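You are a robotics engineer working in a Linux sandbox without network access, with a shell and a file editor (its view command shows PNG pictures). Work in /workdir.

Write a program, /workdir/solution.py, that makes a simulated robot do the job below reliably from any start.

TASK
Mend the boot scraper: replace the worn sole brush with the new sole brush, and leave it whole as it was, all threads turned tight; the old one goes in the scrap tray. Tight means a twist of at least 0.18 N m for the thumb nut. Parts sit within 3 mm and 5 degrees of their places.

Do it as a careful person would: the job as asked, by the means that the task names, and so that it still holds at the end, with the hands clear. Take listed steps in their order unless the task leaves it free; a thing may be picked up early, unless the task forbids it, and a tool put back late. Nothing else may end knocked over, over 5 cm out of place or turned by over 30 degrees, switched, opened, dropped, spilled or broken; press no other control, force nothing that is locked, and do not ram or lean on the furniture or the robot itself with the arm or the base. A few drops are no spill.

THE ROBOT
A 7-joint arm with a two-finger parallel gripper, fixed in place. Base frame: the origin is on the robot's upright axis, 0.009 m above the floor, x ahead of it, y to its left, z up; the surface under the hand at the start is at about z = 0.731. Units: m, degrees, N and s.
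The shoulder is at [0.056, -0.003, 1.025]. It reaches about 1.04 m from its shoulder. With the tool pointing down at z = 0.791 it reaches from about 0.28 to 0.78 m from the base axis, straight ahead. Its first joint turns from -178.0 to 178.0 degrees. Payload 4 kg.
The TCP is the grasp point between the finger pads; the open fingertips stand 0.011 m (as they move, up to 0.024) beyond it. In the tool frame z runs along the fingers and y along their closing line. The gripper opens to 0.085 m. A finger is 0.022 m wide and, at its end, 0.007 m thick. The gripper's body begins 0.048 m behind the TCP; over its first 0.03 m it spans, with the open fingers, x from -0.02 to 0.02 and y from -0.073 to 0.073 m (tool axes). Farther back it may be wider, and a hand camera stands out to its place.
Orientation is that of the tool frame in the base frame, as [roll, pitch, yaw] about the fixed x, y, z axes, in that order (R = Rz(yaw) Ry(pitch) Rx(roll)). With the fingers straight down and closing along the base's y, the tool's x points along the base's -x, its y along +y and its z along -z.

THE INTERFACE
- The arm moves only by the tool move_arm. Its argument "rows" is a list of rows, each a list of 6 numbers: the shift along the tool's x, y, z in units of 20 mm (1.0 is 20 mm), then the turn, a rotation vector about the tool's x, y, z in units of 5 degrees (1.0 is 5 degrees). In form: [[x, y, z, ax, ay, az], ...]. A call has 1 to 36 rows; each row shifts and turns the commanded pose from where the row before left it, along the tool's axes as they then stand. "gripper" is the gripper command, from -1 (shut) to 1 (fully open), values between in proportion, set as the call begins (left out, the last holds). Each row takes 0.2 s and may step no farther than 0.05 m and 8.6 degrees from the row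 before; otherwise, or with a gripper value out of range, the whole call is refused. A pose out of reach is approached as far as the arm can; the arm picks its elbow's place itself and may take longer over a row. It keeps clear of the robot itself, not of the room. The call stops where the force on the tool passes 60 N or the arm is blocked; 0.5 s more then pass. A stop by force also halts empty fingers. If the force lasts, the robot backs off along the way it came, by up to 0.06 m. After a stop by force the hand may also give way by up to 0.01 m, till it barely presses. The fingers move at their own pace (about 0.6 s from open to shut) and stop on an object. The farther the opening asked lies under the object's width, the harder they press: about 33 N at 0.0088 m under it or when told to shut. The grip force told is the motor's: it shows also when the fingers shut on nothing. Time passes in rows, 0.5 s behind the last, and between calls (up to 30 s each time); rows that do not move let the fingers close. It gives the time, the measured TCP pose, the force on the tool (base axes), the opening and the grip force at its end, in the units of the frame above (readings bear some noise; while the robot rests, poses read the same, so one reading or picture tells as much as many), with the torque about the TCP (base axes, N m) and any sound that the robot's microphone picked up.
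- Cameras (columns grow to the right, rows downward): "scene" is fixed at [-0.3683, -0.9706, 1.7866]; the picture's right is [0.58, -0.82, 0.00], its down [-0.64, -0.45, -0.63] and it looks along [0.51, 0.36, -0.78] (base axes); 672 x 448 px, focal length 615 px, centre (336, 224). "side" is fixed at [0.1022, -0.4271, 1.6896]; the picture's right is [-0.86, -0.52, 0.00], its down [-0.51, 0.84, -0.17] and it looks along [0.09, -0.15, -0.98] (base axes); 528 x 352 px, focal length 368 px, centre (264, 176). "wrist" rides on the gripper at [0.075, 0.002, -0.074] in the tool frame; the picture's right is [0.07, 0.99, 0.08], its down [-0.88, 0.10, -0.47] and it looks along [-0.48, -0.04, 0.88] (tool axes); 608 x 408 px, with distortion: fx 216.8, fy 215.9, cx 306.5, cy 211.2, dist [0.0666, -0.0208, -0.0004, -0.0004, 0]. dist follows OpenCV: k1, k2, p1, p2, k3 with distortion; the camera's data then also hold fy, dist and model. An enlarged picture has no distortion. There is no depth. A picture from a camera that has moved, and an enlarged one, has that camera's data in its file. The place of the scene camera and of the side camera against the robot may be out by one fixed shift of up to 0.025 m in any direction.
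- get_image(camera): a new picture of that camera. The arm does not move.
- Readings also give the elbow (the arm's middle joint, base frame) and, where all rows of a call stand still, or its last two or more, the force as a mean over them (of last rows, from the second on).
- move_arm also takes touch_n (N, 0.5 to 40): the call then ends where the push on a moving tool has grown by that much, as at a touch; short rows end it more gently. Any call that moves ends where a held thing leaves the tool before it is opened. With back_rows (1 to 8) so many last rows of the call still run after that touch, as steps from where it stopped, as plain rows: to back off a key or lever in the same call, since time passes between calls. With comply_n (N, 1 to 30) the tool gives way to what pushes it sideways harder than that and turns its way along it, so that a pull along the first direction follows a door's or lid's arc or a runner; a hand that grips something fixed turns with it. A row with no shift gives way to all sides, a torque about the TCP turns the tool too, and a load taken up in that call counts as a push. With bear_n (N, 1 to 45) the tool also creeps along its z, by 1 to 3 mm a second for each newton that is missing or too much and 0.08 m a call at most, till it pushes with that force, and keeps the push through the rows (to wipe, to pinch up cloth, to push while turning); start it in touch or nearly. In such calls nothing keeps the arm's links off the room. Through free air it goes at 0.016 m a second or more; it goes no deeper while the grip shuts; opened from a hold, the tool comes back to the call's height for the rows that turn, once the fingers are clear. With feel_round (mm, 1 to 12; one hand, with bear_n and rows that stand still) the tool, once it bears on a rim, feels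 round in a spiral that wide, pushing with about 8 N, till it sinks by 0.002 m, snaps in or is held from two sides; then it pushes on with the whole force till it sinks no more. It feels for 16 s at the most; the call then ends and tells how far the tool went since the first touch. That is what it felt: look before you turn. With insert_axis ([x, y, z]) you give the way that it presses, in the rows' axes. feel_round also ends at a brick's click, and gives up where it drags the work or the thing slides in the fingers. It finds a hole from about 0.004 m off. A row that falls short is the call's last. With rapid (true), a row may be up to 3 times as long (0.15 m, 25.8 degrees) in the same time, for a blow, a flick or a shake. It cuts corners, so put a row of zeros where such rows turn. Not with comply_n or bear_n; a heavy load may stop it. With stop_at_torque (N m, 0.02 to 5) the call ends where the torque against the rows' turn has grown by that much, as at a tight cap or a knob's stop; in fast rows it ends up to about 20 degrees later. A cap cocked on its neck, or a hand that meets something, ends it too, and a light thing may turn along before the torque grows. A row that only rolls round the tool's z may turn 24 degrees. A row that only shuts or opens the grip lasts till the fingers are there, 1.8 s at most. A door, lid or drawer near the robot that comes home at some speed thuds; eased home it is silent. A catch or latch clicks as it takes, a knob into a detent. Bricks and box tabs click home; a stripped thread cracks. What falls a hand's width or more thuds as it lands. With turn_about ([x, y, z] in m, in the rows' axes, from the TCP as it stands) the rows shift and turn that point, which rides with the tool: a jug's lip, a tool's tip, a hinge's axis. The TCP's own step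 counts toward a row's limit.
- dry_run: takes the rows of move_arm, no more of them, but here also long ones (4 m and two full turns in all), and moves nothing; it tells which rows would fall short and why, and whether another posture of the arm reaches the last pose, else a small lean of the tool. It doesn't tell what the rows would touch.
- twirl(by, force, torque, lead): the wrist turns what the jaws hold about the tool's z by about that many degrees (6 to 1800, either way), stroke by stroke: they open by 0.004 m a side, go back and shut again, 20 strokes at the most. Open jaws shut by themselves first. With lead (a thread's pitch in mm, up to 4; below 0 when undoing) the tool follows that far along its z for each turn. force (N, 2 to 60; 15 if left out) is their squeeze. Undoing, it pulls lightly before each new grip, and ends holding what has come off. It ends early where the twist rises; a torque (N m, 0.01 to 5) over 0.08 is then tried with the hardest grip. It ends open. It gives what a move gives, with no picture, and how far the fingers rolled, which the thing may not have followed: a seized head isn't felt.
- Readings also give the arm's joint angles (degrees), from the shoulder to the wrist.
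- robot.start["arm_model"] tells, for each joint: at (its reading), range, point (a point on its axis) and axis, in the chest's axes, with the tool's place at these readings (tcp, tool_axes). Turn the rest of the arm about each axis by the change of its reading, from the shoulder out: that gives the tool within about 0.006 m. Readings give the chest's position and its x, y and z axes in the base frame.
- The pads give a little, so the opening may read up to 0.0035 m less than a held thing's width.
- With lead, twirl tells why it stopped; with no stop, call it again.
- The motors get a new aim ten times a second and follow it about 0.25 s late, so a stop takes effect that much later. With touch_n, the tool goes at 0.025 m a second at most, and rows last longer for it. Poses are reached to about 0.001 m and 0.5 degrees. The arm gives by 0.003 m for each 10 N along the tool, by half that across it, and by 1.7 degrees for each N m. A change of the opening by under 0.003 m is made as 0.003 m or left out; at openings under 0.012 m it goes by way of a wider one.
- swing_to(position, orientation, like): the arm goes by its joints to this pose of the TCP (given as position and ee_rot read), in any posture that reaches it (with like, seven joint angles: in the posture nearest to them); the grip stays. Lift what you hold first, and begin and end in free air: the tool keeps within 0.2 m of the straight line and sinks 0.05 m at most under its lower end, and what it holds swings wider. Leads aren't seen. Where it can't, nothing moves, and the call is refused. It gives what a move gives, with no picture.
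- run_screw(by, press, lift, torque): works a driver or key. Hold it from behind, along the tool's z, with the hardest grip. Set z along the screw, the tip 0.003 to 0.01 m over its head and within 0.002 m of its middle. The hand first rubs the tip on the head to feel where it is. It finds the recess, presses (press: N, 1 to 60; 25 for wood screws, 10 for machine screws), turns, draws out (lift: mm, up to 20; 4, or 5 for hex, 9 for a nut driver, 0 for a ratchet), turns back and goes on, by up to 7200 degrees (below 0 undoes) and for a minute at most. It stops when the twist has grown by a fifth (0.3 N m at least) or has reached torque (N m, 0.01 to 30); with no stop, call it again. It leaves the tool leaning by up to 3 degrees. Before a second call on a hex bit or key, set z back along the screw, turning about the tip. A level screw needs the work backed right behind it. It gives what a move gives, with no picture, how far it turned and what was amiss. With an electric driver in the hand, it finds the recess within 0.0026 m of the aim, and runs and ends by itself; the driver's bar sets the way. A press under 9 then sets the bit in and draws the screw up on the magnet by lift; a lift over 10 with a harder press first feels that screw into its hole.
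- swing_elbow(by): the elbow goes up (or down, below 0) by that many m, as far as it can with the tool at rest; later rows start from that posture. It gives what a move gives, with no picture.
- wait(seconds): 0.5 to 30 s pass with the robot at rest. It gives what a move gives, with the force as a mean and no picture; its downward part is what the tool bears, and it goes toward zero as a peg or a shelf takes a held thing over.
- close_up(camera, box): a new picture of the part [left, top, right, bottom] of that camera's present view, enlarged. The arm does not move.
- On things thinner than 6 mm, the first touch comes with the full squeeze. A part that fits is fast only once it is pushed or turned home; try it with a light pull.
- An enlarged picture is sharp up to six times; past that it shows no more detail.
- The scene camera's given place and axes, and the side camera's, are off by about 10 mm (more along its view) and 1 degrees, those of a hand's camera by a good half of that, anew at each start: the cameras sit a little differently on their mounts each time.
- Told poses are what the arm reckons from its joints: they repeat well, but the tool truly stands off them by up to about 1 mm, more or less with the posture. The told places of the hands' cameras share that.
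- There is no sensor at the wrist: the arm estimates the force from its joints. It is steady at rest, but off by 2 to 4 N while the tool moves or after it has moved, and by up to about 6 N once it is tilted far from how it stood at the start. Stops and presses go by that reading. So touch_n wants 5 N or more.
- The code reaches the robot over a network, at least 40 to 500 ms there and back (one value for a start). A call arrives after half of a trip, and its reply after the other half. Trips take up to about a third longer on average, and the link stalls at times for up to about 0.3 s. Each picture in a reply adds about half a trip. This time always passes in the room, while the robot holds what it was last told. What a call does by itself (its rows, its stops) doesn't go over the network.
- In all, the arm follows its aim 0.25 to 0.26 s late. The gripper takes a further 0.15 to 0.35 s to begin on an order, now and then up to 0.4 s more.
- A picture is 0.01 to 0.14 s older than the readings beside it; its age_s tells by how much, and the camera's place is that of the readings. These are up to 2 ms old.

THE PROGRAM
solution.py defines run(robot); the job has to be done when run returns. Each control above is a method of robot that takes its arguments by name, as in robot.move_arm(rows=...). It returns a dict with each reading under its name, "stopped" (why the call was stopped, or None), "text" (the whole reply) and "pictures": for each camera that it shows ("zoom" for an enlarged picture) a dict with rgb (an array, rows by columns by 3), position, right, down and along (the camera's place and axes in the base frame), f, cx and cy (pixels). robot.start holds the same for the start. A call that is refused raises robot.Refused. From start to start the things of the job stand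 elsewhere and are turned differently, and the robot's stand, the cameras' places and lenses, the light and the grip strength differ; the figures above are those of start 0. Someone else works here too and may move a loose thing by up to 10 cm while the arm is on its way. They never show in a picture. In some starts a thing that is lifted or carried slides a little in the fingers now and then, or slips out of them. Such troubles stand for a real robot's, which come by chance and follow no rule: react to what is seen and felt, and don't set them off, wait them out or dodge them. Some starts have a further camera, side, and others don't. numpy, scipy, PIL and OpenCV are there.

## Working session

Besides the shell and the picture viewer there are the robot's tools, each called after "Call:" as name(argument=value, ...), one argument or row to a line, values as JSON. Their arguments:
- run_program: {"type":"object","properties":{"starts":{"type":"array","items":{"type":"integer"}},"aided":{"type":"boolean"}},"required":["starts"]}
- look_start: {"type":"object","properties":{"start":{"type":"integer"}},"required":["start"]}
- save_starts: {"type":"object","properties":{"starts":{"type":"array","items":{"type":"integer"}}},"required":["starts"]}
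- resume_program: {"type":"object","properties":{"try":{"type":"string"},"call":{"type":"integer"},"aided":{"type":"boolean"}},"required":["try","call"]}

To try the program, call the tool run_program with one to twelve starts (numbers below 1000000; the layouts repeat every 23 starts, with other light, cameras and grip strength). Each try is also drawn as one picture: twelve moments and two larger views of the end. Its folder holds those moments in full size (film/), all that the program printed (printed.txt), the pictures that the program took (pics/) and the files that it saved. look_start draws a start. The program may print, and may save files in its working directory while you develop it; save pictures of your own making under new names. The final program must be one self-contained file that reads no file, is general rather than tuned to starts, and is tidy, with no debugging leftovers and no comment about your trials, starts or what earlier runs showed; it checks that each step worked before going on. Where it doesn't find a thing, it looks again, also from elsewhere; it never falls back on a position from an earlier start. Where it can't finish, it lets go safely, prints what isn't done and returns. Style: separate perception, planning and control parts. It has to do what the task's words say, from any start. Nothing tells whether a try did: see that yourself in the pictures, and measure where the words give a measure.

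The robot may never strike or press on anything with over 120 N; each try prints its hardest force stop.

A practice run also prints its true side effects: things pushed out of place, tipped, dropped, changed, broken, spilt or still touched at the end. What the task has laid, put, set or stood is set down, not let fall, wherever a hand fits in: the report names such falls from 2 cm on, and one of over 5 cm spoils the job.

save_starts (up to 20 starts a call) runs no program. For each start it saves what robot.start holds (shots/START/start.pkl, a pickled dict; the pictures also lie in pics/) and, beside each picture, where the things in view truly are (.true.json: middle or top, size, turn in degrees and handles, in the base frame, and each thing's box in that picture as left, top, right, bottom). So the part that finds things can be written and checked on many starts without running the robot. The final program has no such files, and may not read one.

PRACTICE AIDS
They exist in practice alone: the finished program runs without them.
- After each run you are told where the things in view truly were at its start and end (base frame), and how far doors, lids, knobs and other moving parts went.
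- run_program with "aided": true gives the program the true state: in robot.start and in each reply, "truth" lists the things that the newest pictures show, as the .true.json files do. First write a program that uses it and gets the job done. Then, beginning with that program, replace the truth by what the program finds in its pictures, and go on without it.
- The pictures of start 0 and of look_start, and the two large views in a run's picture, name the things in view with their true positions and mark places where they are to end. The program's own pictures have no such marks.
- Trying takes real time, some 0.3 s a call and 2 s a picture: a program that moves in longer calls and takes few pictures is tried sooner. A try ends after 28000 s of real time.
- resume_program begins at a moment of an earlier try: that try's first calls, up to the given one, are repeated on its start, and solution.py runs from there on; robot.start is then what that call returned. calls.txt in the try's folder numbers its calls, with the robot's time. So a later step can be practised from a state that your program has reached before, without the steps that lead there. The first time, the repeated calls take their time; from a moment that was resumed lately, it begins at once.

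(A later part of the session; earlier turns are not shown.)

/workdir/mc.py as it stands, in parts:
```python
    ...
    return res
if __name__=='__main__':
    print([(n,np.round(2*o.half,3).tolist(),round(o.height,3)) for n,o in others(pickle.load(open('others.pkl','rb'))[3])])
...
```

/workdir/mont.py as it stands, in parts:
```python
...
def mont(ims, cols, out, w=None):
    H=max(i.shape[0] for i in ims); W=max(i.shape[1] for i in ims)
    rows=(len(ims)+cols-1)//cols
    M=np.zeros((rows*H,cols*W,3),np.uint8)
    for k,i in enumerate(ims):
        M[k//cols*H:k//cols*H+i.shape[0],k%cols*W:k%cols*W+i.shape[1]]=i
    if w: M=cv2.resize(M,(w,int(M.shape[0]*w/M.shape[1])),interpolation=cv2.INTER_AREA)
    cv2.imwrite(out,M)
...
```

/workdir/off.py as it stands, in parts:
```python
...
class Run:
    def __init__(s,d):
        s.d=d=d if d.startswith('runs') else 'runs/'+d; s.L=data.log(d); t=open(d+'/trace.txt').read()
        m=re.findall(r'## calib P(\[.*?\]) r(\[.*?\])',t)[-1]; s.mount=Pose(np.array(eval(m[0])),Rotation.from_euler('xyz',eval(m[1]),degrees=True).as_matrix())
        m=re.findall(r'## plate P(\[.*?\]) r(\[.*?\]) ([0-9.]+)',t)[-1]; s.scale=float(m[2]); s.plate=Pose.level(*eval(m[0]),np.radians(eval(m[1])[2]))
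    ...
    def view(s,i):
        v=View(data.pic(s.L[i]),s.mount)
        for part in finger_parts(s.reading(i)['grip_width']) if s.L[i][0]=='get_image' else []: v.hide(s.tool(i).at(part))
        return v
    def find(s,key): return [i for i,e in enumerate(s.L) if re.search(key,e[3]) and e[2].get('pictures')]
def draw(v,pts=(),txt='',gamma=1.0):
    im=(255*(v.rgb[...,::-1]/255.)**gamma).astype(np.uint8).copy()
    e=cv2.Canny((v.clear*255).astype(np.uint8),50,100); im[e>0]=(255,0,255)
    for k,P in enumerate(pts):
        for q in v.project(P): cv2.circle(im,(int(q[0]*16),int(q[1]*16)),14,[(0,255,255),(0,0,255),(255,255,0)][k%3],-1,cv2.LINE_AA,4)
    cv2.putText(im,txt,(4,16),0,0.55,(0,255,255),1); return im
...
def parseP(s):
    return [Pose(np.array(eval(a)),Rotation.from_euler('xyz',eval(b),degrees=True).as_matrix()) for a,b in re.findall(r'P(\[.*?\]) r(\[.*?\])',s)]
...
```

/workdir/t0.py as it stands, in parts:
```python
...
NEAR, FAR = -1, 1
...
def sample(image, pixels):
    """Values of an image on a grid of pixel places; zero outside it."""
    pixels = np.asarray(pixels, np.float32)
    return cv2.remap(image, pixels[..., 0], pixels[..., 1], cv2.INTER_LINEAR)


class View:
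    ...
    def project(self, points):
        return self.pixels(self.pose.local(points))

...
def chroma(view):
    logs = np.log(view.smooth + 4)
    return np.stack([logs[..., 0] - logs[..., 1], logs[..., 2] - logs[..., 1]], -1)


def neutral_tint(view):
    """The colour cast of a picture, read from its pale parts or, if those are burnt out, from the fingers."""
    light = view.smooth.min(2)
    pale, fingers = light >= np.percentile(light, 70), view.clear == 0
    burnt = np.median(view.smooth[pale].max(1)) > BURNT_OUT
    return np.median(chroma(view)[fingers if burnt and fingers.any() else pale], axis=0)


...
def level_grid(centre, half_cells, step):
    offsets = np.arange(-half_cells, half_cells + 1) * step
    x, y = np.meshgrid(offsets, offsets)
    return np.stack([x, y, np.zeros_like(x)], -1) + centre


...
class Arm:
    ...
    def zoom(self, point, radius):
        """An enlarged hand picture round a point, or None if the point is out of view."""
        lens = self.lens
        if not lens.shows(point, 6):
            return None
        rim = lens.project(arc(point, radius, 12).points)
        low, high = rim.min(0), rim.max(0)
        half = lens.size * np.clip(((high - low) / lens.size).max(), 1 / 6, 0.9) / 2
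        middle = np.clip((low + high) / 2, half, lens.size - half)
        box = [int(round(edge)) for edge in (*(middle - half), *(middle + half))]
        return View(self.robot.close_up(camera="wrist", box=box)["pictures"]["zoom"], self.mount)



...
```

Call:
run_program(
  starts=[0,1,2,3,5,6,8,9,10,11,13,15],
  aided=true,
)

```text
start 0: the program ran to its end; ended at 530 s after 92 calls; force stops 0; side effects: none; picture: runs/024_start0/film.png
truly, at the start (base frame, m): boot scraper middle [0.25, -0.543, 0.779], turned -135.0 degrees; new sole brush middle [0.142, -0.757, 0.752], turned 45.0 degrees; thumb nut middle [0.179, -0.474, 0.766], turned -135.0 degrees; thumb nut middle [0.32, -0.612, 0.768], turned -117.0 degrees; worn sole brush middle [0.25, -0.543, 0.76], turned -135.0 degrees; scrap tray top [0.361, -0.362, 0.735], turned -131.0 degrees; scrap tray middle [0.361, -0.362, 0.745], turned -131.0 degrees; long stud middle [0.469, -0.134, 0.754], turned -146.0 degrees; short stud middle [0.506, -0.109, 0.752], turned -146.0 degrees
truly, at the end (base frame, m): boot scraper middle [0.249, -0.543, 0.779], turned -135.0 degrees; new sole brush middle [0.142, -0.757, 0.752], turned 45.0 degrees; thumb nut middle [0.124, -0.395, 0.741], turned -1.0 degrees; thumb nut middle [0.354, -0.56, 0.749], turned 89.0 degrees; worn sole brush middle [0.249, -0.543, 0.76], turned -135.0 degrees; scrap tray top [0.361, -0.362, 0.735], turned -131.0 degrees; nozzle middle [0.036, -0.791, 0.77], turned -77.0 degrees
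The boot scraper is mended.
wall 546 s, 93 calls

start 1: the program ran to its end; ended at 533 s after 92 calls; force stops 0; side effects: none; picture: runs/024_start1/film.png
truly, at the start (base frame, m): boot scraper middle [0.23, -0.543, 0.779], turned -128.0 degrees; new sole brush middle [0.143, -0.673, 0.753], turned -120.0 degrees; thumb nut middle [0.155, -0.484, 0.766], turned -2.0 degrees; thumb nut middle [0.305, -0.601, 0.767], turned 173.0 degrees; worn sole brush middle [0.23, -0.543, 0.76], turned -128.0 degrees; scrap tray top [0.356, -0.379, 0.736], turned -119.0 degrees; scrap tray middle [0.356, -0.379, 0.746], turned -119.0 degrees; long stud middle [0.475, -0.147, 0.756], turned -107.0 degrees; short stud middle [0.488, -0.104, 0.753], turned -107.0 degrees; cricket shoe middle [0.646, -0.138, 0.831], turned -127.0 degrees
truly, at the end (base frame, m): boot scraper middle [0.23, -0.543, 0.779], turned -128.0 degrees; new sole brush middle [0.143, -0.673, 0.753], turned -120.0 degrees; thumb nut middle [0.137, -0.489, 0.766], turned 168.0 degrees; thumb nut middle [0.345, -0.573, 0.754], turned 139.0 degrees; worn sole brush middle [0.23, -0.543, 0.76], turned -128.0 degrees; scrap tray top [0.356, -0.379, 0.736], turned -119.0 degrees
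The boot scraper is mended.
wall 574 s, 93 calls

start 2: the program ran to its end; ended at 531 s after 91 calls; force stops 0; side effects: scraper nut on the floor; picture: runs/024_start2/film.png
truly, at the start (base frame, m): boot scraper middle [0.23, -0.567, 0.79], turned -148.0 degrees; new sole brush middle [0.064, -0.688, 0.763], turned -145.0 degrees; thumb nut middle [0.178, -0.483, 0.777], turned 4.0 degrees; thumb nut middle [0.282, -0.651, 0.778], turned -7.0 degrees; worn sole brush middle [0.23, -0.567, 0.77], turned -148.0 degrees; scrap tray top [0.398, -0.459, 0.745], turned -148.0 degrees
truly, at the end (base frame, m): boot scraper middle [0.23, -0.567, 0.79], turned -148.0 degrees; new sole brush middle [0.064, -0.688, 0.763], turned -145.0 degrees; thumb nut middle [-0.264, -0.062, 0.015], turned -73.0 degrees; thumb nut middle [0.216, -0.672, 0.759], turned -112.0 degrees; worn sole brush middle [0.23, -0.567, 0.77], turned -148.0 degrees; scrap tray top [0.398, -0.459, 0.745], turned -148.0 degrees
The boot scraper is mended.
wall 539 s, 92 calls

start 3: the program ran to its end; ended at 461 s after 91 calls; force stops 0; side effects: none; picture: runs/024_start3/film.png
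truly, at the start (base frame, m): boot scraper middle [0.289, -0.597, 0.794], turned -120.0 degrees; new sole brush middle [0.145, -0.723, 0.767], turned -138.0 degrees; thumb nut middle [0.205, -0.549, 0.781], turned 43.0 degrees; thumb nut middle [0.372, -0.646, 0.781], turned -19.0 degrees; worn sole brush middle [0.289, -0.597, 0.775], turned -120.0 degrees; scrap tray top [0.422, -0.429, 0.75], turned -112.0 degrees
truly, at the end (base frame, m): boot scraper middle [0.289, -0.597, 0.794], turned -120.0 degrees; new sole brush middle [0.145, -0.723, 0.767], turned -138.0 degrees; thumb nut middle [0.141, -0.493, 0.76], turned 64.0 degrees; thumb nut middle [0.904, -0.552, 0.76], turned 179.0 degrees; worn sole brush middle [0.289, -0.598, 0.775], turned -121.0 degrees; scrap tray top [0.422, -0.429, 0.75], turned -112.0 degrees
The boot scraper is mended.
wall 497 s, 92 calls

start 5: the program ran to its end; ended at 450 s after 91 calls; force stops 0; side effects: none; picture: runs/024_start5/film.png
truly, at the start (base frame, m): boot scraper middle [0.214, -0.565, 0.791], turned -140.0 degrees; new sole brush middle [0.023, -0.686, 0.763], turned -161.0 degrees; thumb nut middle [0.149, -0.488, 0.778], turned 15.0 degrees; thumb nut middle [0.279, -0.642, 0.778], turned -153.0 degrees; worn sole brush middle [0.214, -0.565, 0.771], turned -140.0 degrees; scrap tray top [0.354, -0.444, 0.745], turned -135.0 degrees
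truly, at the end (base frame, m): boot scraper middle [0.214, -0.565, 0.791], turned -140.0 degrees; new sole brush middle [0.023, -0.686, 0.763], turned -161.0 degrees; thumb nut middle [0.089, -0.434, 0.751], turned -111.0 degrees; thumb nut middle [0.322, -0.668, 0.751], turned 121.0 degrees; worn sole brush middle [0.214, -0.565, 0.771], turned -140.0 degrees; scrap tray top [0.354, -0.444, 0.745], turned -135.0 degrees
The boot scraper is mended.
wall 459 s, 92 calls

start 6: the program ran to its end; ended at 491 s after 91 calls; force stops 0; side effects: none; picture: runs/024_start6/film.png
truly, at the start (base frame, m): boot scraper middle [0.5, -0.368, 0.797], turned -109.0 degrees; new sole brush middle [0.489, -0.587, 0.769], turned 81.0 degrees; thumb nut middle [0.404, -0.335, 0.785], turned -114.0 degrees; thumb nut middle [0.596, -0.402, 0.784], turned -161.0 degrees; worn sole brush middle [0.5, -0.368, 0.777], turned -109.0 degrees; scrap tray top [0.532, -0.157, 0.751], turned -97.0 degrees; scrap tray middle [0.532, -0.157, 0.761], turned -97.0 degrees; long stud middle [0.457, 0.135, 0.77], turned -112.0 degrees; cricket shoe middle [0.637, 0.178, 0.845], turned -98.0 degrees; short stud middle [0.474, 0.177, 0.768], turned -112.0 degrees
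truly, at the end (base frame, m): boot scraper middle [0.5, -0.368, 0.797], turned -109.0 degrees; new sole brush middle [0.489, -0.587, 0.769], turned 81.0 degrees; thumb nut middle [0.349, -0.295, 0.757], turned -124.0 degrees; thumb nut middle [0.606, -0.317, 0.765], turned 146.0 degrees; worn sole brush middle [0.5, -0.368, 0.777], turned -109.0 degrees; scrap tray top [0.532, -0.157, 0.751], turned -97.0 degrees
The boot scraper is mended.
wall 513 s, 92 calls

start 8: the program ran to its end; ended at 476 s after 87 calls; force stops 0; side effects: none; picture: runs/024_start8/film.png
truly, at the start (base frame, m): boot scraper middle [0.154, -0.596, 0.783], turned -123.0 degrees; new sole brush middle [0.056, -0.791, 0.756], turned -129.0 degrees; thumb nut middle [0.07, -0.541, 0.771], turned 133.0 degrees; thumb nut middle [0.238, -0.65, 0.772], turned 120.0 degrees; worn sole brush middle [0.154, -0.596, 0.764], turned -123.0 degrees; scrap tray top [0.321, -0.461, 0.738], turned -140.0 degrees
truly, at the end (base frame, m): boot scraper middle [0.154, -0.596, 0.783], turned -123.0 degrees; new sole brush middle [0.056, -0.791, 0.756], turned -129.0 degrees; thumb nut middle [0.075, -0.569, 0.77], turned -87.0 degrees; thumb nut middle [0.186, -0.695, 0.752], turned -130.0 degrees; worn sole brush middle [0.154, -0.596, 0.764], turned -123.0 degrees; scrap tray top [0.321, -0.461, 0.738], turned -140.0 degrees
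The boot scraper is mended.
wall 477 s, 88 calls

start 9: the program ran to its end; ended at 534 s after 91 calls; force stops 0; side effects: none; picture: runs/024_start9/film.png
truly, at the start (base frame, m): boot scraper middle [0.137, -0.597, 0.781], turned -155.0 degrees; new sole brush middle [-0.008, -0.727, 0.754], turned 38.0 degrees; thumb nut middle [0.096, -0.507, 0.768], turned -155.0 degrees; thumb nut middle [0.179, -0.687, 0.768], turned -155.0 degrees; worn sole brush middle [0.137, -0.597, 0.762], turned -155.0 degrees; scrap tray top [0.334, -0.481, 0.736], turned -153.0 degrees; scrap tray middle [0.334, -0.481, 0.746], turned -153.0 degrees; cricket shoe middle [0.664, -0.295, 0.831], turned -142.0 degrees; long stud middle [0.519, -0.159, 0.756], turned -170.0 degrees; short stud middle [0.563, -0.151, 0.753], turned -170.0 degrees
truly, at the end (base frame, m): boot scraper middle [0.138, -0.597, 0.781], turned -155.0 degrees; new sole brush middle [-0.008, -0.727, 0.754], turned 38.0 degrees; thumb nut middle [0.11, -0.493, 0.768], turned -159.0 degrees; thumb nut middle [0.137, -0.824, 0.747], turned 130.0 degrees; worn sole brush middle [0.138, -0.597, 0.762], turned -155.0 degrees; scrap tray top [0.334, -0.481, 0.736], turned -153.0 degrees
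The boot scraper is mended.
wall 523 s, 92 calls

start 10: the program ran to its end; ended at 420 s after 91 calls; force stops 0; side effects: none; picture: runs/024_start10/film.png
truly, at the start (base frame, m): boot scraper middle [0.514, -0.496, 0.776], turned -72.0 degrees; new sole brush middle [0.472, -0.733, 0.75], turned -88.0 degrees; thumb nut middle [0.425, -0.525, 0.765], turned 143.0 degrees; thumb nut middle [0.604, -0.468, 0.765], turned 104.0 degrees; worn sole brush middle [0.514, -0.496, 0.758], turned -72.0 degrees; scrap tray top [0.562, -0.262, 0.734], turned -116.0 degrees
truly, at the end (base frame, m): boot scraper middle [0.514, -0.496, 0.776], turned -72.0 degrees; new sole brush middle [0.472, -0.733, 0.75], turned -88.0 degrees; thumb nut middle [0.494, -0.419, 0.75], turned -130.0 degrees; thumb nut middle [0.668, -0.448, 0.739], turned 139.0 degrees; worn sole brush middle [0.515, -0.496, 0.758], turned -72.0 degrees; scrap tray top [0.562, -0.262, 0.734], turned -116.0 degrees
The boot scraper is mended.
wall 413 s, 92 calls

start 11: the program ran to its end; ended at 469 s after 91 calls; force stops 0; side effects: none; picture: runs/024_start11/film.png
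truly, at the start (base frame, m): boot scraper middle [0.152, -0.566, 0.794], turned -135.0 degrees; new sole brush middle [0.033, -0.75, 0.768], turned -155.0 degrees; thumb nut middle [0.085, -0.5, 0.782], turned 129.0 degrees; thumb nut middle [0.22, -0.633, 0.781], turned -135.0 degrees; worn sole brush middle [0.152, -0.566, 0.775], turned -135.0 degrees; scrap tray top [0.287, -0.447, 0.751], turned -128.0 degrees; scrap tray middle [0.287, -0.447, 0.761], turned -128.0 degrees; long stud middle [0.424, -0.131, 0.77], turned -158.0 degrees; cricket shoe middle [0.596, -0.215, 0.845], turned -135.0 degrees; short stud middle [0.465, -0.114, 0.768], turned -158.0 degrees
truly, at the end (base frame, m): boot scraper middle [0.152, -0.566, 0.794], turned -135.0 degrees; new sole brush middle [0.033, -0.75, 0.768], turned -155.0 degrees; thumb nut middle [0.054, -0.417, 0.757], turned -31.0 degrees; thumb nut middle [0.276, -0.677, 0.757], turned 96.0 degrees; worn sole brush middle [0.152, -0.566, 0.775], turned -135.0 degrees; scrap tray top [0.287, -0.447, 0.751], turned -128.0 degrees
The boot scraper is mended.
wall 474 s, 92 calls

start 13: the program ran to its end; ended at 439 s after 91 calls; force stops 0; side effects: none; picture: runs/024_start13/film.png
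truly, at the start (base frame, m): boot scraper middle [0.32, 0.47, 0.793], turned -38.0 degrees; new sole brush middle [0.612, 0.406, 0.767], turned -46.0 degrees; thumb nut middle [0.261, 0.395, 0.78], turned 92.0 degrees; thumb nut middle [0.378, 0.545, 0.78], turned -38.0 degrees; worn sole brush middle [0.32, 0.47, 0.774], turned -38.0 degrees; scrap tray top [0.186, 0.625, 0.75], turned -37.0 degrees; scrap tray middle [0.186, 0.625, 0.759], turned -37.0 degrees; long stud middle [-0.062, 0.724, 0.769], turned 1.0 degrees
truly, at the end (base frame, m): boot scraper middle [0.319, 0.47, 0.793], turned -38.0 degrees; new sole brush middle [0.612, 0.406, 0.767], turned -46.0 degrees; thumb nut middle [0.318, 0.368, 0.763], turned -34.0 degrees; thumb nut middle [0.374, 0.558, 0.783], turned -166.0 degrees; worn sole brush middle [0.319, 0.47, 0.774], turned -38.0 degrees; scrap tray top [0.186, 0.625, 0.75], turned -37.0 degrees; drip cup middle [0.627, 0.25, 0.755], turned -49.0 degrees; nozzle middle [0.67, 0.32, 0.78], turned 13.0 degrees; felt filter middle [0.665, 0.152, 0.755], turned -54.0 degrees; air tube middle [0.717, 0.37, 0.821], turned -89.0 degrees
The boot scraper is mended.
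wall 499 s, 92 calls

start 15: the program ran to its end; ended at 500 s after 89 calls; force stops 0; side effects: scraper nut on the floor; picture: runs/024_start15/film.png
truly, at the start (base frame, m): boot scraper middle [0.511, 0.309, 0.785], turned -60.0 degrees; new sole brush middle [0.722, 0.202, 0.758], turned 129.0 degrees; thumb nut middle [0.425, 0.259, 0.772], turned -60.0 degrees; thumb nut middle [0.598, 0.36, 0.773], turned -14.0 degrees; worn sole brush middle [0.511, 0.309, 0.766], turned -60.0 degrees; scrap tray top [0.43, 0.518, 0.74], turned -64.0 degrees; scrap tray middle [0.43, 0.518, 0.75], turned -64.0 degrees
truly, at the end (base frame, m): boot scraper middle [0.511, 0.309, 0.785], turned -60.0 degrees; new sole brush middle [0.722, 0.202, 0.758], turned 129.0 degrees; thumb nut middle [-1.818, 2.315, 0.011], turned -48.0 degrees; thumb nut middle [0.631, 0.443, 0.746], turned 152.0 degrees; worn sole brush middle [0.511, 0.309, 0.766], turned -60.0 degrees; scrap tray top [0.43, 0.518, 0.74], turned -64.0 degrees; nozzle middle [0.777, 0.089, 0.773], turned -62.0 degrees; drip cup middle [0.746, -0.021, 0.745], turned -24.0 degrees; felt filter middle [0.712, -0.111, 0.745], turned -8.0 degrees; air tube middle [0.85, 0.087, 0.811], turned -113.0 degrees
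The boot scraper is mended.
wall 507 s, 90 calls
```

```bash
cd /workdir && grep -m1 '## truth' runs/024_start0/trace.txt | cut -c1-900; cat > nutdata.py <<'E'
from off import *
def cases(pat='runs/024_*'):
    out=[]
    for d in sorted(glob.glob(pat)):
        R=Run(d); idx=[i for i,e in enumerate(R.L) if e[0]=='close_up' and e[3].startswith('_drop/zoom')]
        drops=[parseP(l)[0] for l in open(d+'/trace.txt') if l.startswith('## DROP')]
        groups=[[idx[0]]]
        for a,b in zip(idx,idx[1:]):
            if b-a>6: groups.append([])
            groups[-1].append(b)
        for g,dp,end in zip(groups,drops,(FAR,NEAR)):
            wide=[i for i in g if R.L[i-1][0]!='close_up']; fine=[i for i in g if i not in wide]
            ns=[]
            for i in g:
                tr=R.L[i][2]['truth']; tr=tr['things'] if isinstance(tr,dict) else tr
                ns+=[x for x in tr if x['name']=='thumb nut' and 'centre' in x]
            t=min(ns,key=lambda x:np.linalg.norm(np.array(x['centre'])-dp.p)) if ns else None
            out.append(dict(R=R,wide=wide,fine=fine,truth=t,drop=dp,end=end,name=d[-7:]+str(end)))
    return out
if __name__=='__main__':
    ims=[]
    for c in cases():
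        if c['fine']:
            for k in (0,-1): ims.append(cv2.resize(draw(c['R'].view(c['fine'][k]),txt='')[:,100:508],(190,190),interpolation=cv2.INTER_AREA)); cv2.putText(ims[-1],'%s t%s'%(c['name'],c['truth'].get('tilt')),(2,12),0,.4,(0,255,255))
    mont.mont(ims,8,'v/a.png')
E
OMP_NUM_THREADS=1 python3 nutdata.py
```

```text
## truth [{'name': 'thumb nut', 'centre': [0.179, -0.474, 0.766], 'size': [0.028, 0.028, 0.019], 'yaw': -135.0, 'tilt': 0, 'foot_top_z': [0.756, 0.776]}, {'name': 'thumb nut', 'centre': [0.354, -0.56, 0.749], 'size': [0.028, 0.028, 0.019], 'yaw': 89.0, 'tilt': 180, 'foot_top_z': [0.739, 0.758]}]
```

View /workdir/v/a.png

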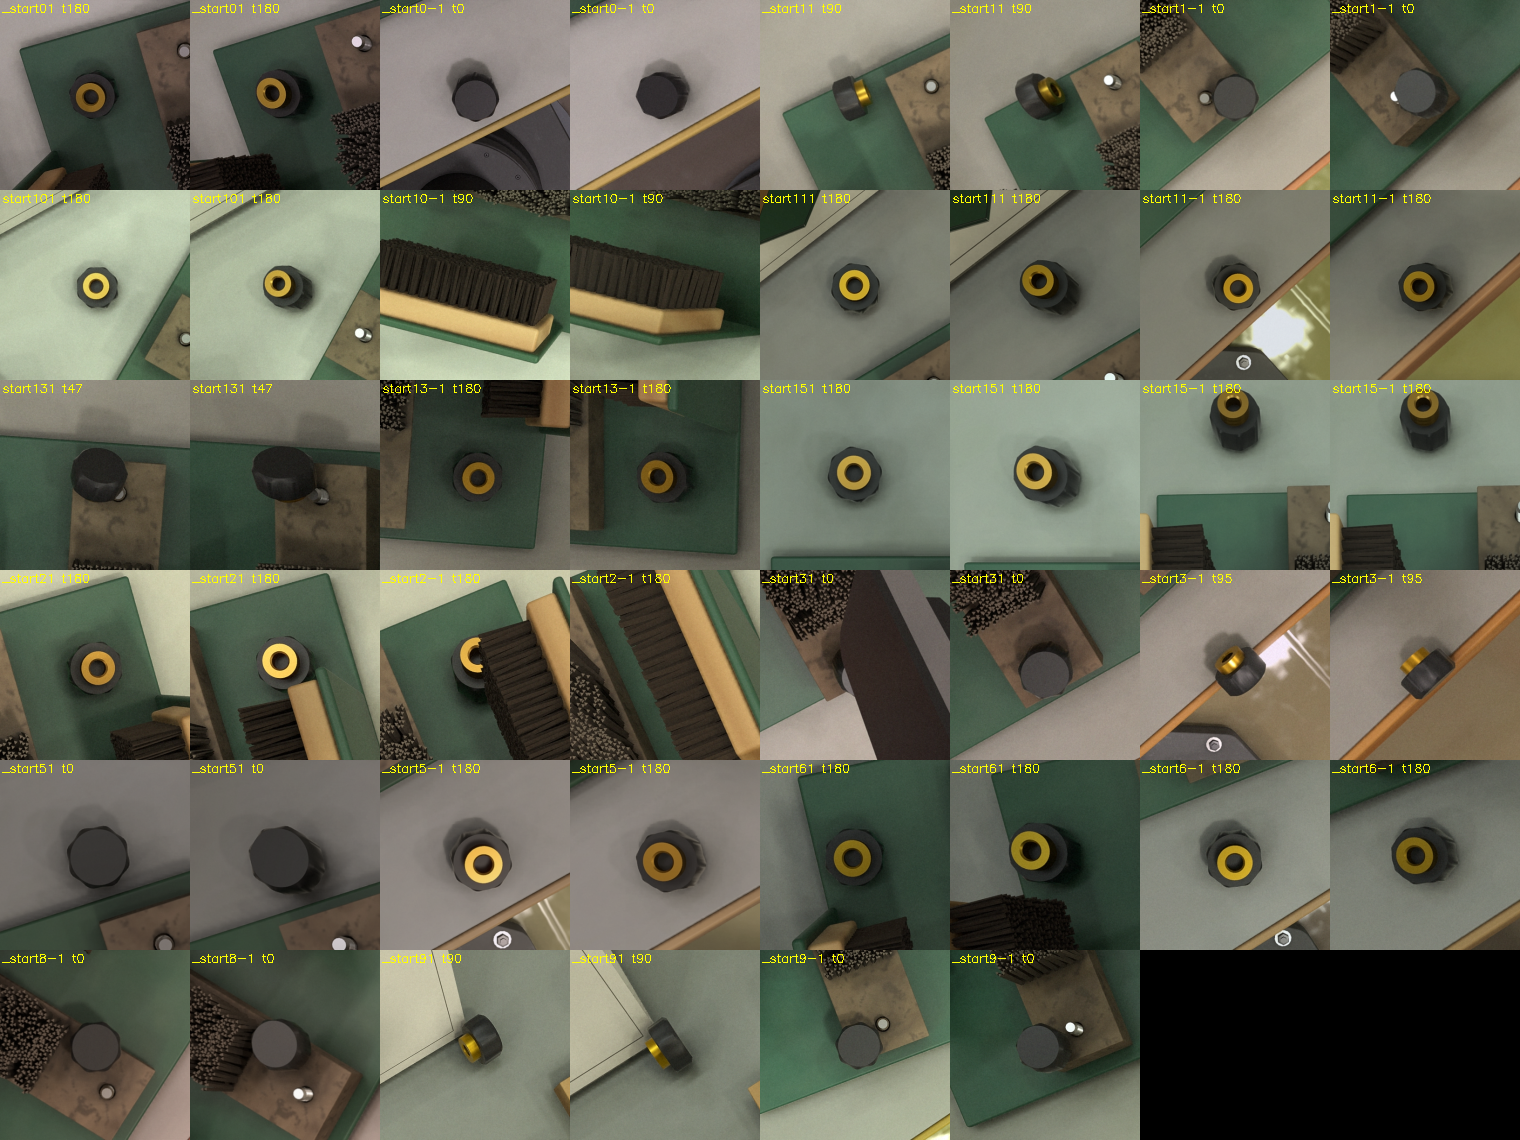

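```bash
cd /workdir && cat > n1.py <<'E'
from nutdata import *
# knob colour statistics from calibration zooms and fine views
C=cases()
ims=[]
for c in C:
    R=c['R']
    if c['end']==NEAR: continue
    tint=neutral_tint(R.view(R.find('survey/search')[0]))
    m=re.findall(r'## calib P\[.*?\] r\[.*?\] (\[.*?\]) (\[.*?\])',open(R.d+'/trace.txt').read())[-1]; tops=[np.array(eval(x)) for x in m]
    vals=[];ch=[];tab=[]
    for i in R.find('measure_scraper/zoom'):
        v=R.view(i); t=min(tops,key=lambda t:np.linalg.norm(v.project(t)-v.size/2))
        g=v.project(level_grid(t,4,0.002)); vals.append(np.median(sample(v.smooth.max(2),g))); ch.append(np.median(sample(chroma(v),g).reshape(-1,2),0)-tint); tab.append(np.percentile(v.smooth.max(2),90))
    print(c['name'],'tint',tint.round(2),'top',np.round(vals).astype(int),'ch',np.median(ch,0).round(2),np.std(ch,0).round(2),'table',int(np.median(tab)))
for c in C[::2][:6]+C[1::2][:6]:
    ims.append(cv2.resize(draw(c['R'].view(c['wide'][2])),(380,255),interpolation=cv2.INTER_AREA))
c=[c for c in C if c['name']=='_start11'][0]; ims.append(cv2.resize(draw(c['R'].view(c['fine'][0]))[140:267,210:400],(380,255)))
c=[c for c in C if c['name']=='_start91'][0]; ims.append(cv2.resize(draw(c['R'].view(c['fine'][-1]))[140:267,210:400],(380,255)))
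mont.mont(ims,4,'v/a.png')
E
OMP_NUM_THREADS=1 python3 n1.py
```

```text
_start01 tint [-0.1  -0.17] top [56 55 72 52 55 50 82 55 56 47 62 59] ch [0.17 0.2 ] [0. 0.] table 169
_start11 tint [ 0.05 -0.12] top [ 56  74 112  82  93  81 124  80 104  84  99  81] ch [-0.03  0.06] [0.02 0.02] table 174
start101 tint [ 0.01 -0.16] top [ 80  79  91  83 105  71 113  73  96  87  83  63] ch [-0.07  0.05] [0.01 0.01] table 224
start111 tint [ 0.   -0.08] top [42 43 62 55 61 53 80 54 67 50 47 48] ch [-0.05 -0.01] [0.04 0.03] table 123
start131 tint [ 0.   -0.11] top [43 52 82 63 55 54 83 54 77 53 83 63] ch [0.01 0.06] [0.01 0.01] table 138
start151 tint [ 0.03 -0.11] top [ 47  60 105  63  75  59  88  67  56  54  80  67] ch [-0.1   0.06] [0.01 0.01] table 157
_start21 tint [ 0.03 -0.15] top [ 87  62 120  74  80  78 117  72 115  67  50  79] ch [-0.01  0.07] [0.02 0.02] table 203
_start31 tint [-0.02 -0.16] top [ 71  58 103  72  67  58 104  64  80  59  72  69] ch [0.08 0.14] [0.   0.01] table 149
_start51 tint [ 0.03 -0.08] top [43 53 83 60 71 57 98 67 70 56 65 55] ch [0.03 0.04] [0.02 0.01] table 128
_start61 tint [-0.08 -0.09] top [56 53 95 57 54 56 79 62 76 51 44 49] ch [0.04 0.05] [0.02 0.03] table 133
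_start81 tint [ 0.16 -0.08] top [ 75  64 107  77  91  68 117  79  92  77  98  71] ch [-0.08  0.02] [0.02 0.01] table 176
_start91 tint [-0.05 -0.17] top [ 49  65 101  66  71  67 104  75  98  67  45  70] ch [0.03 0.1 ] [0.02 0.03] table 144
```

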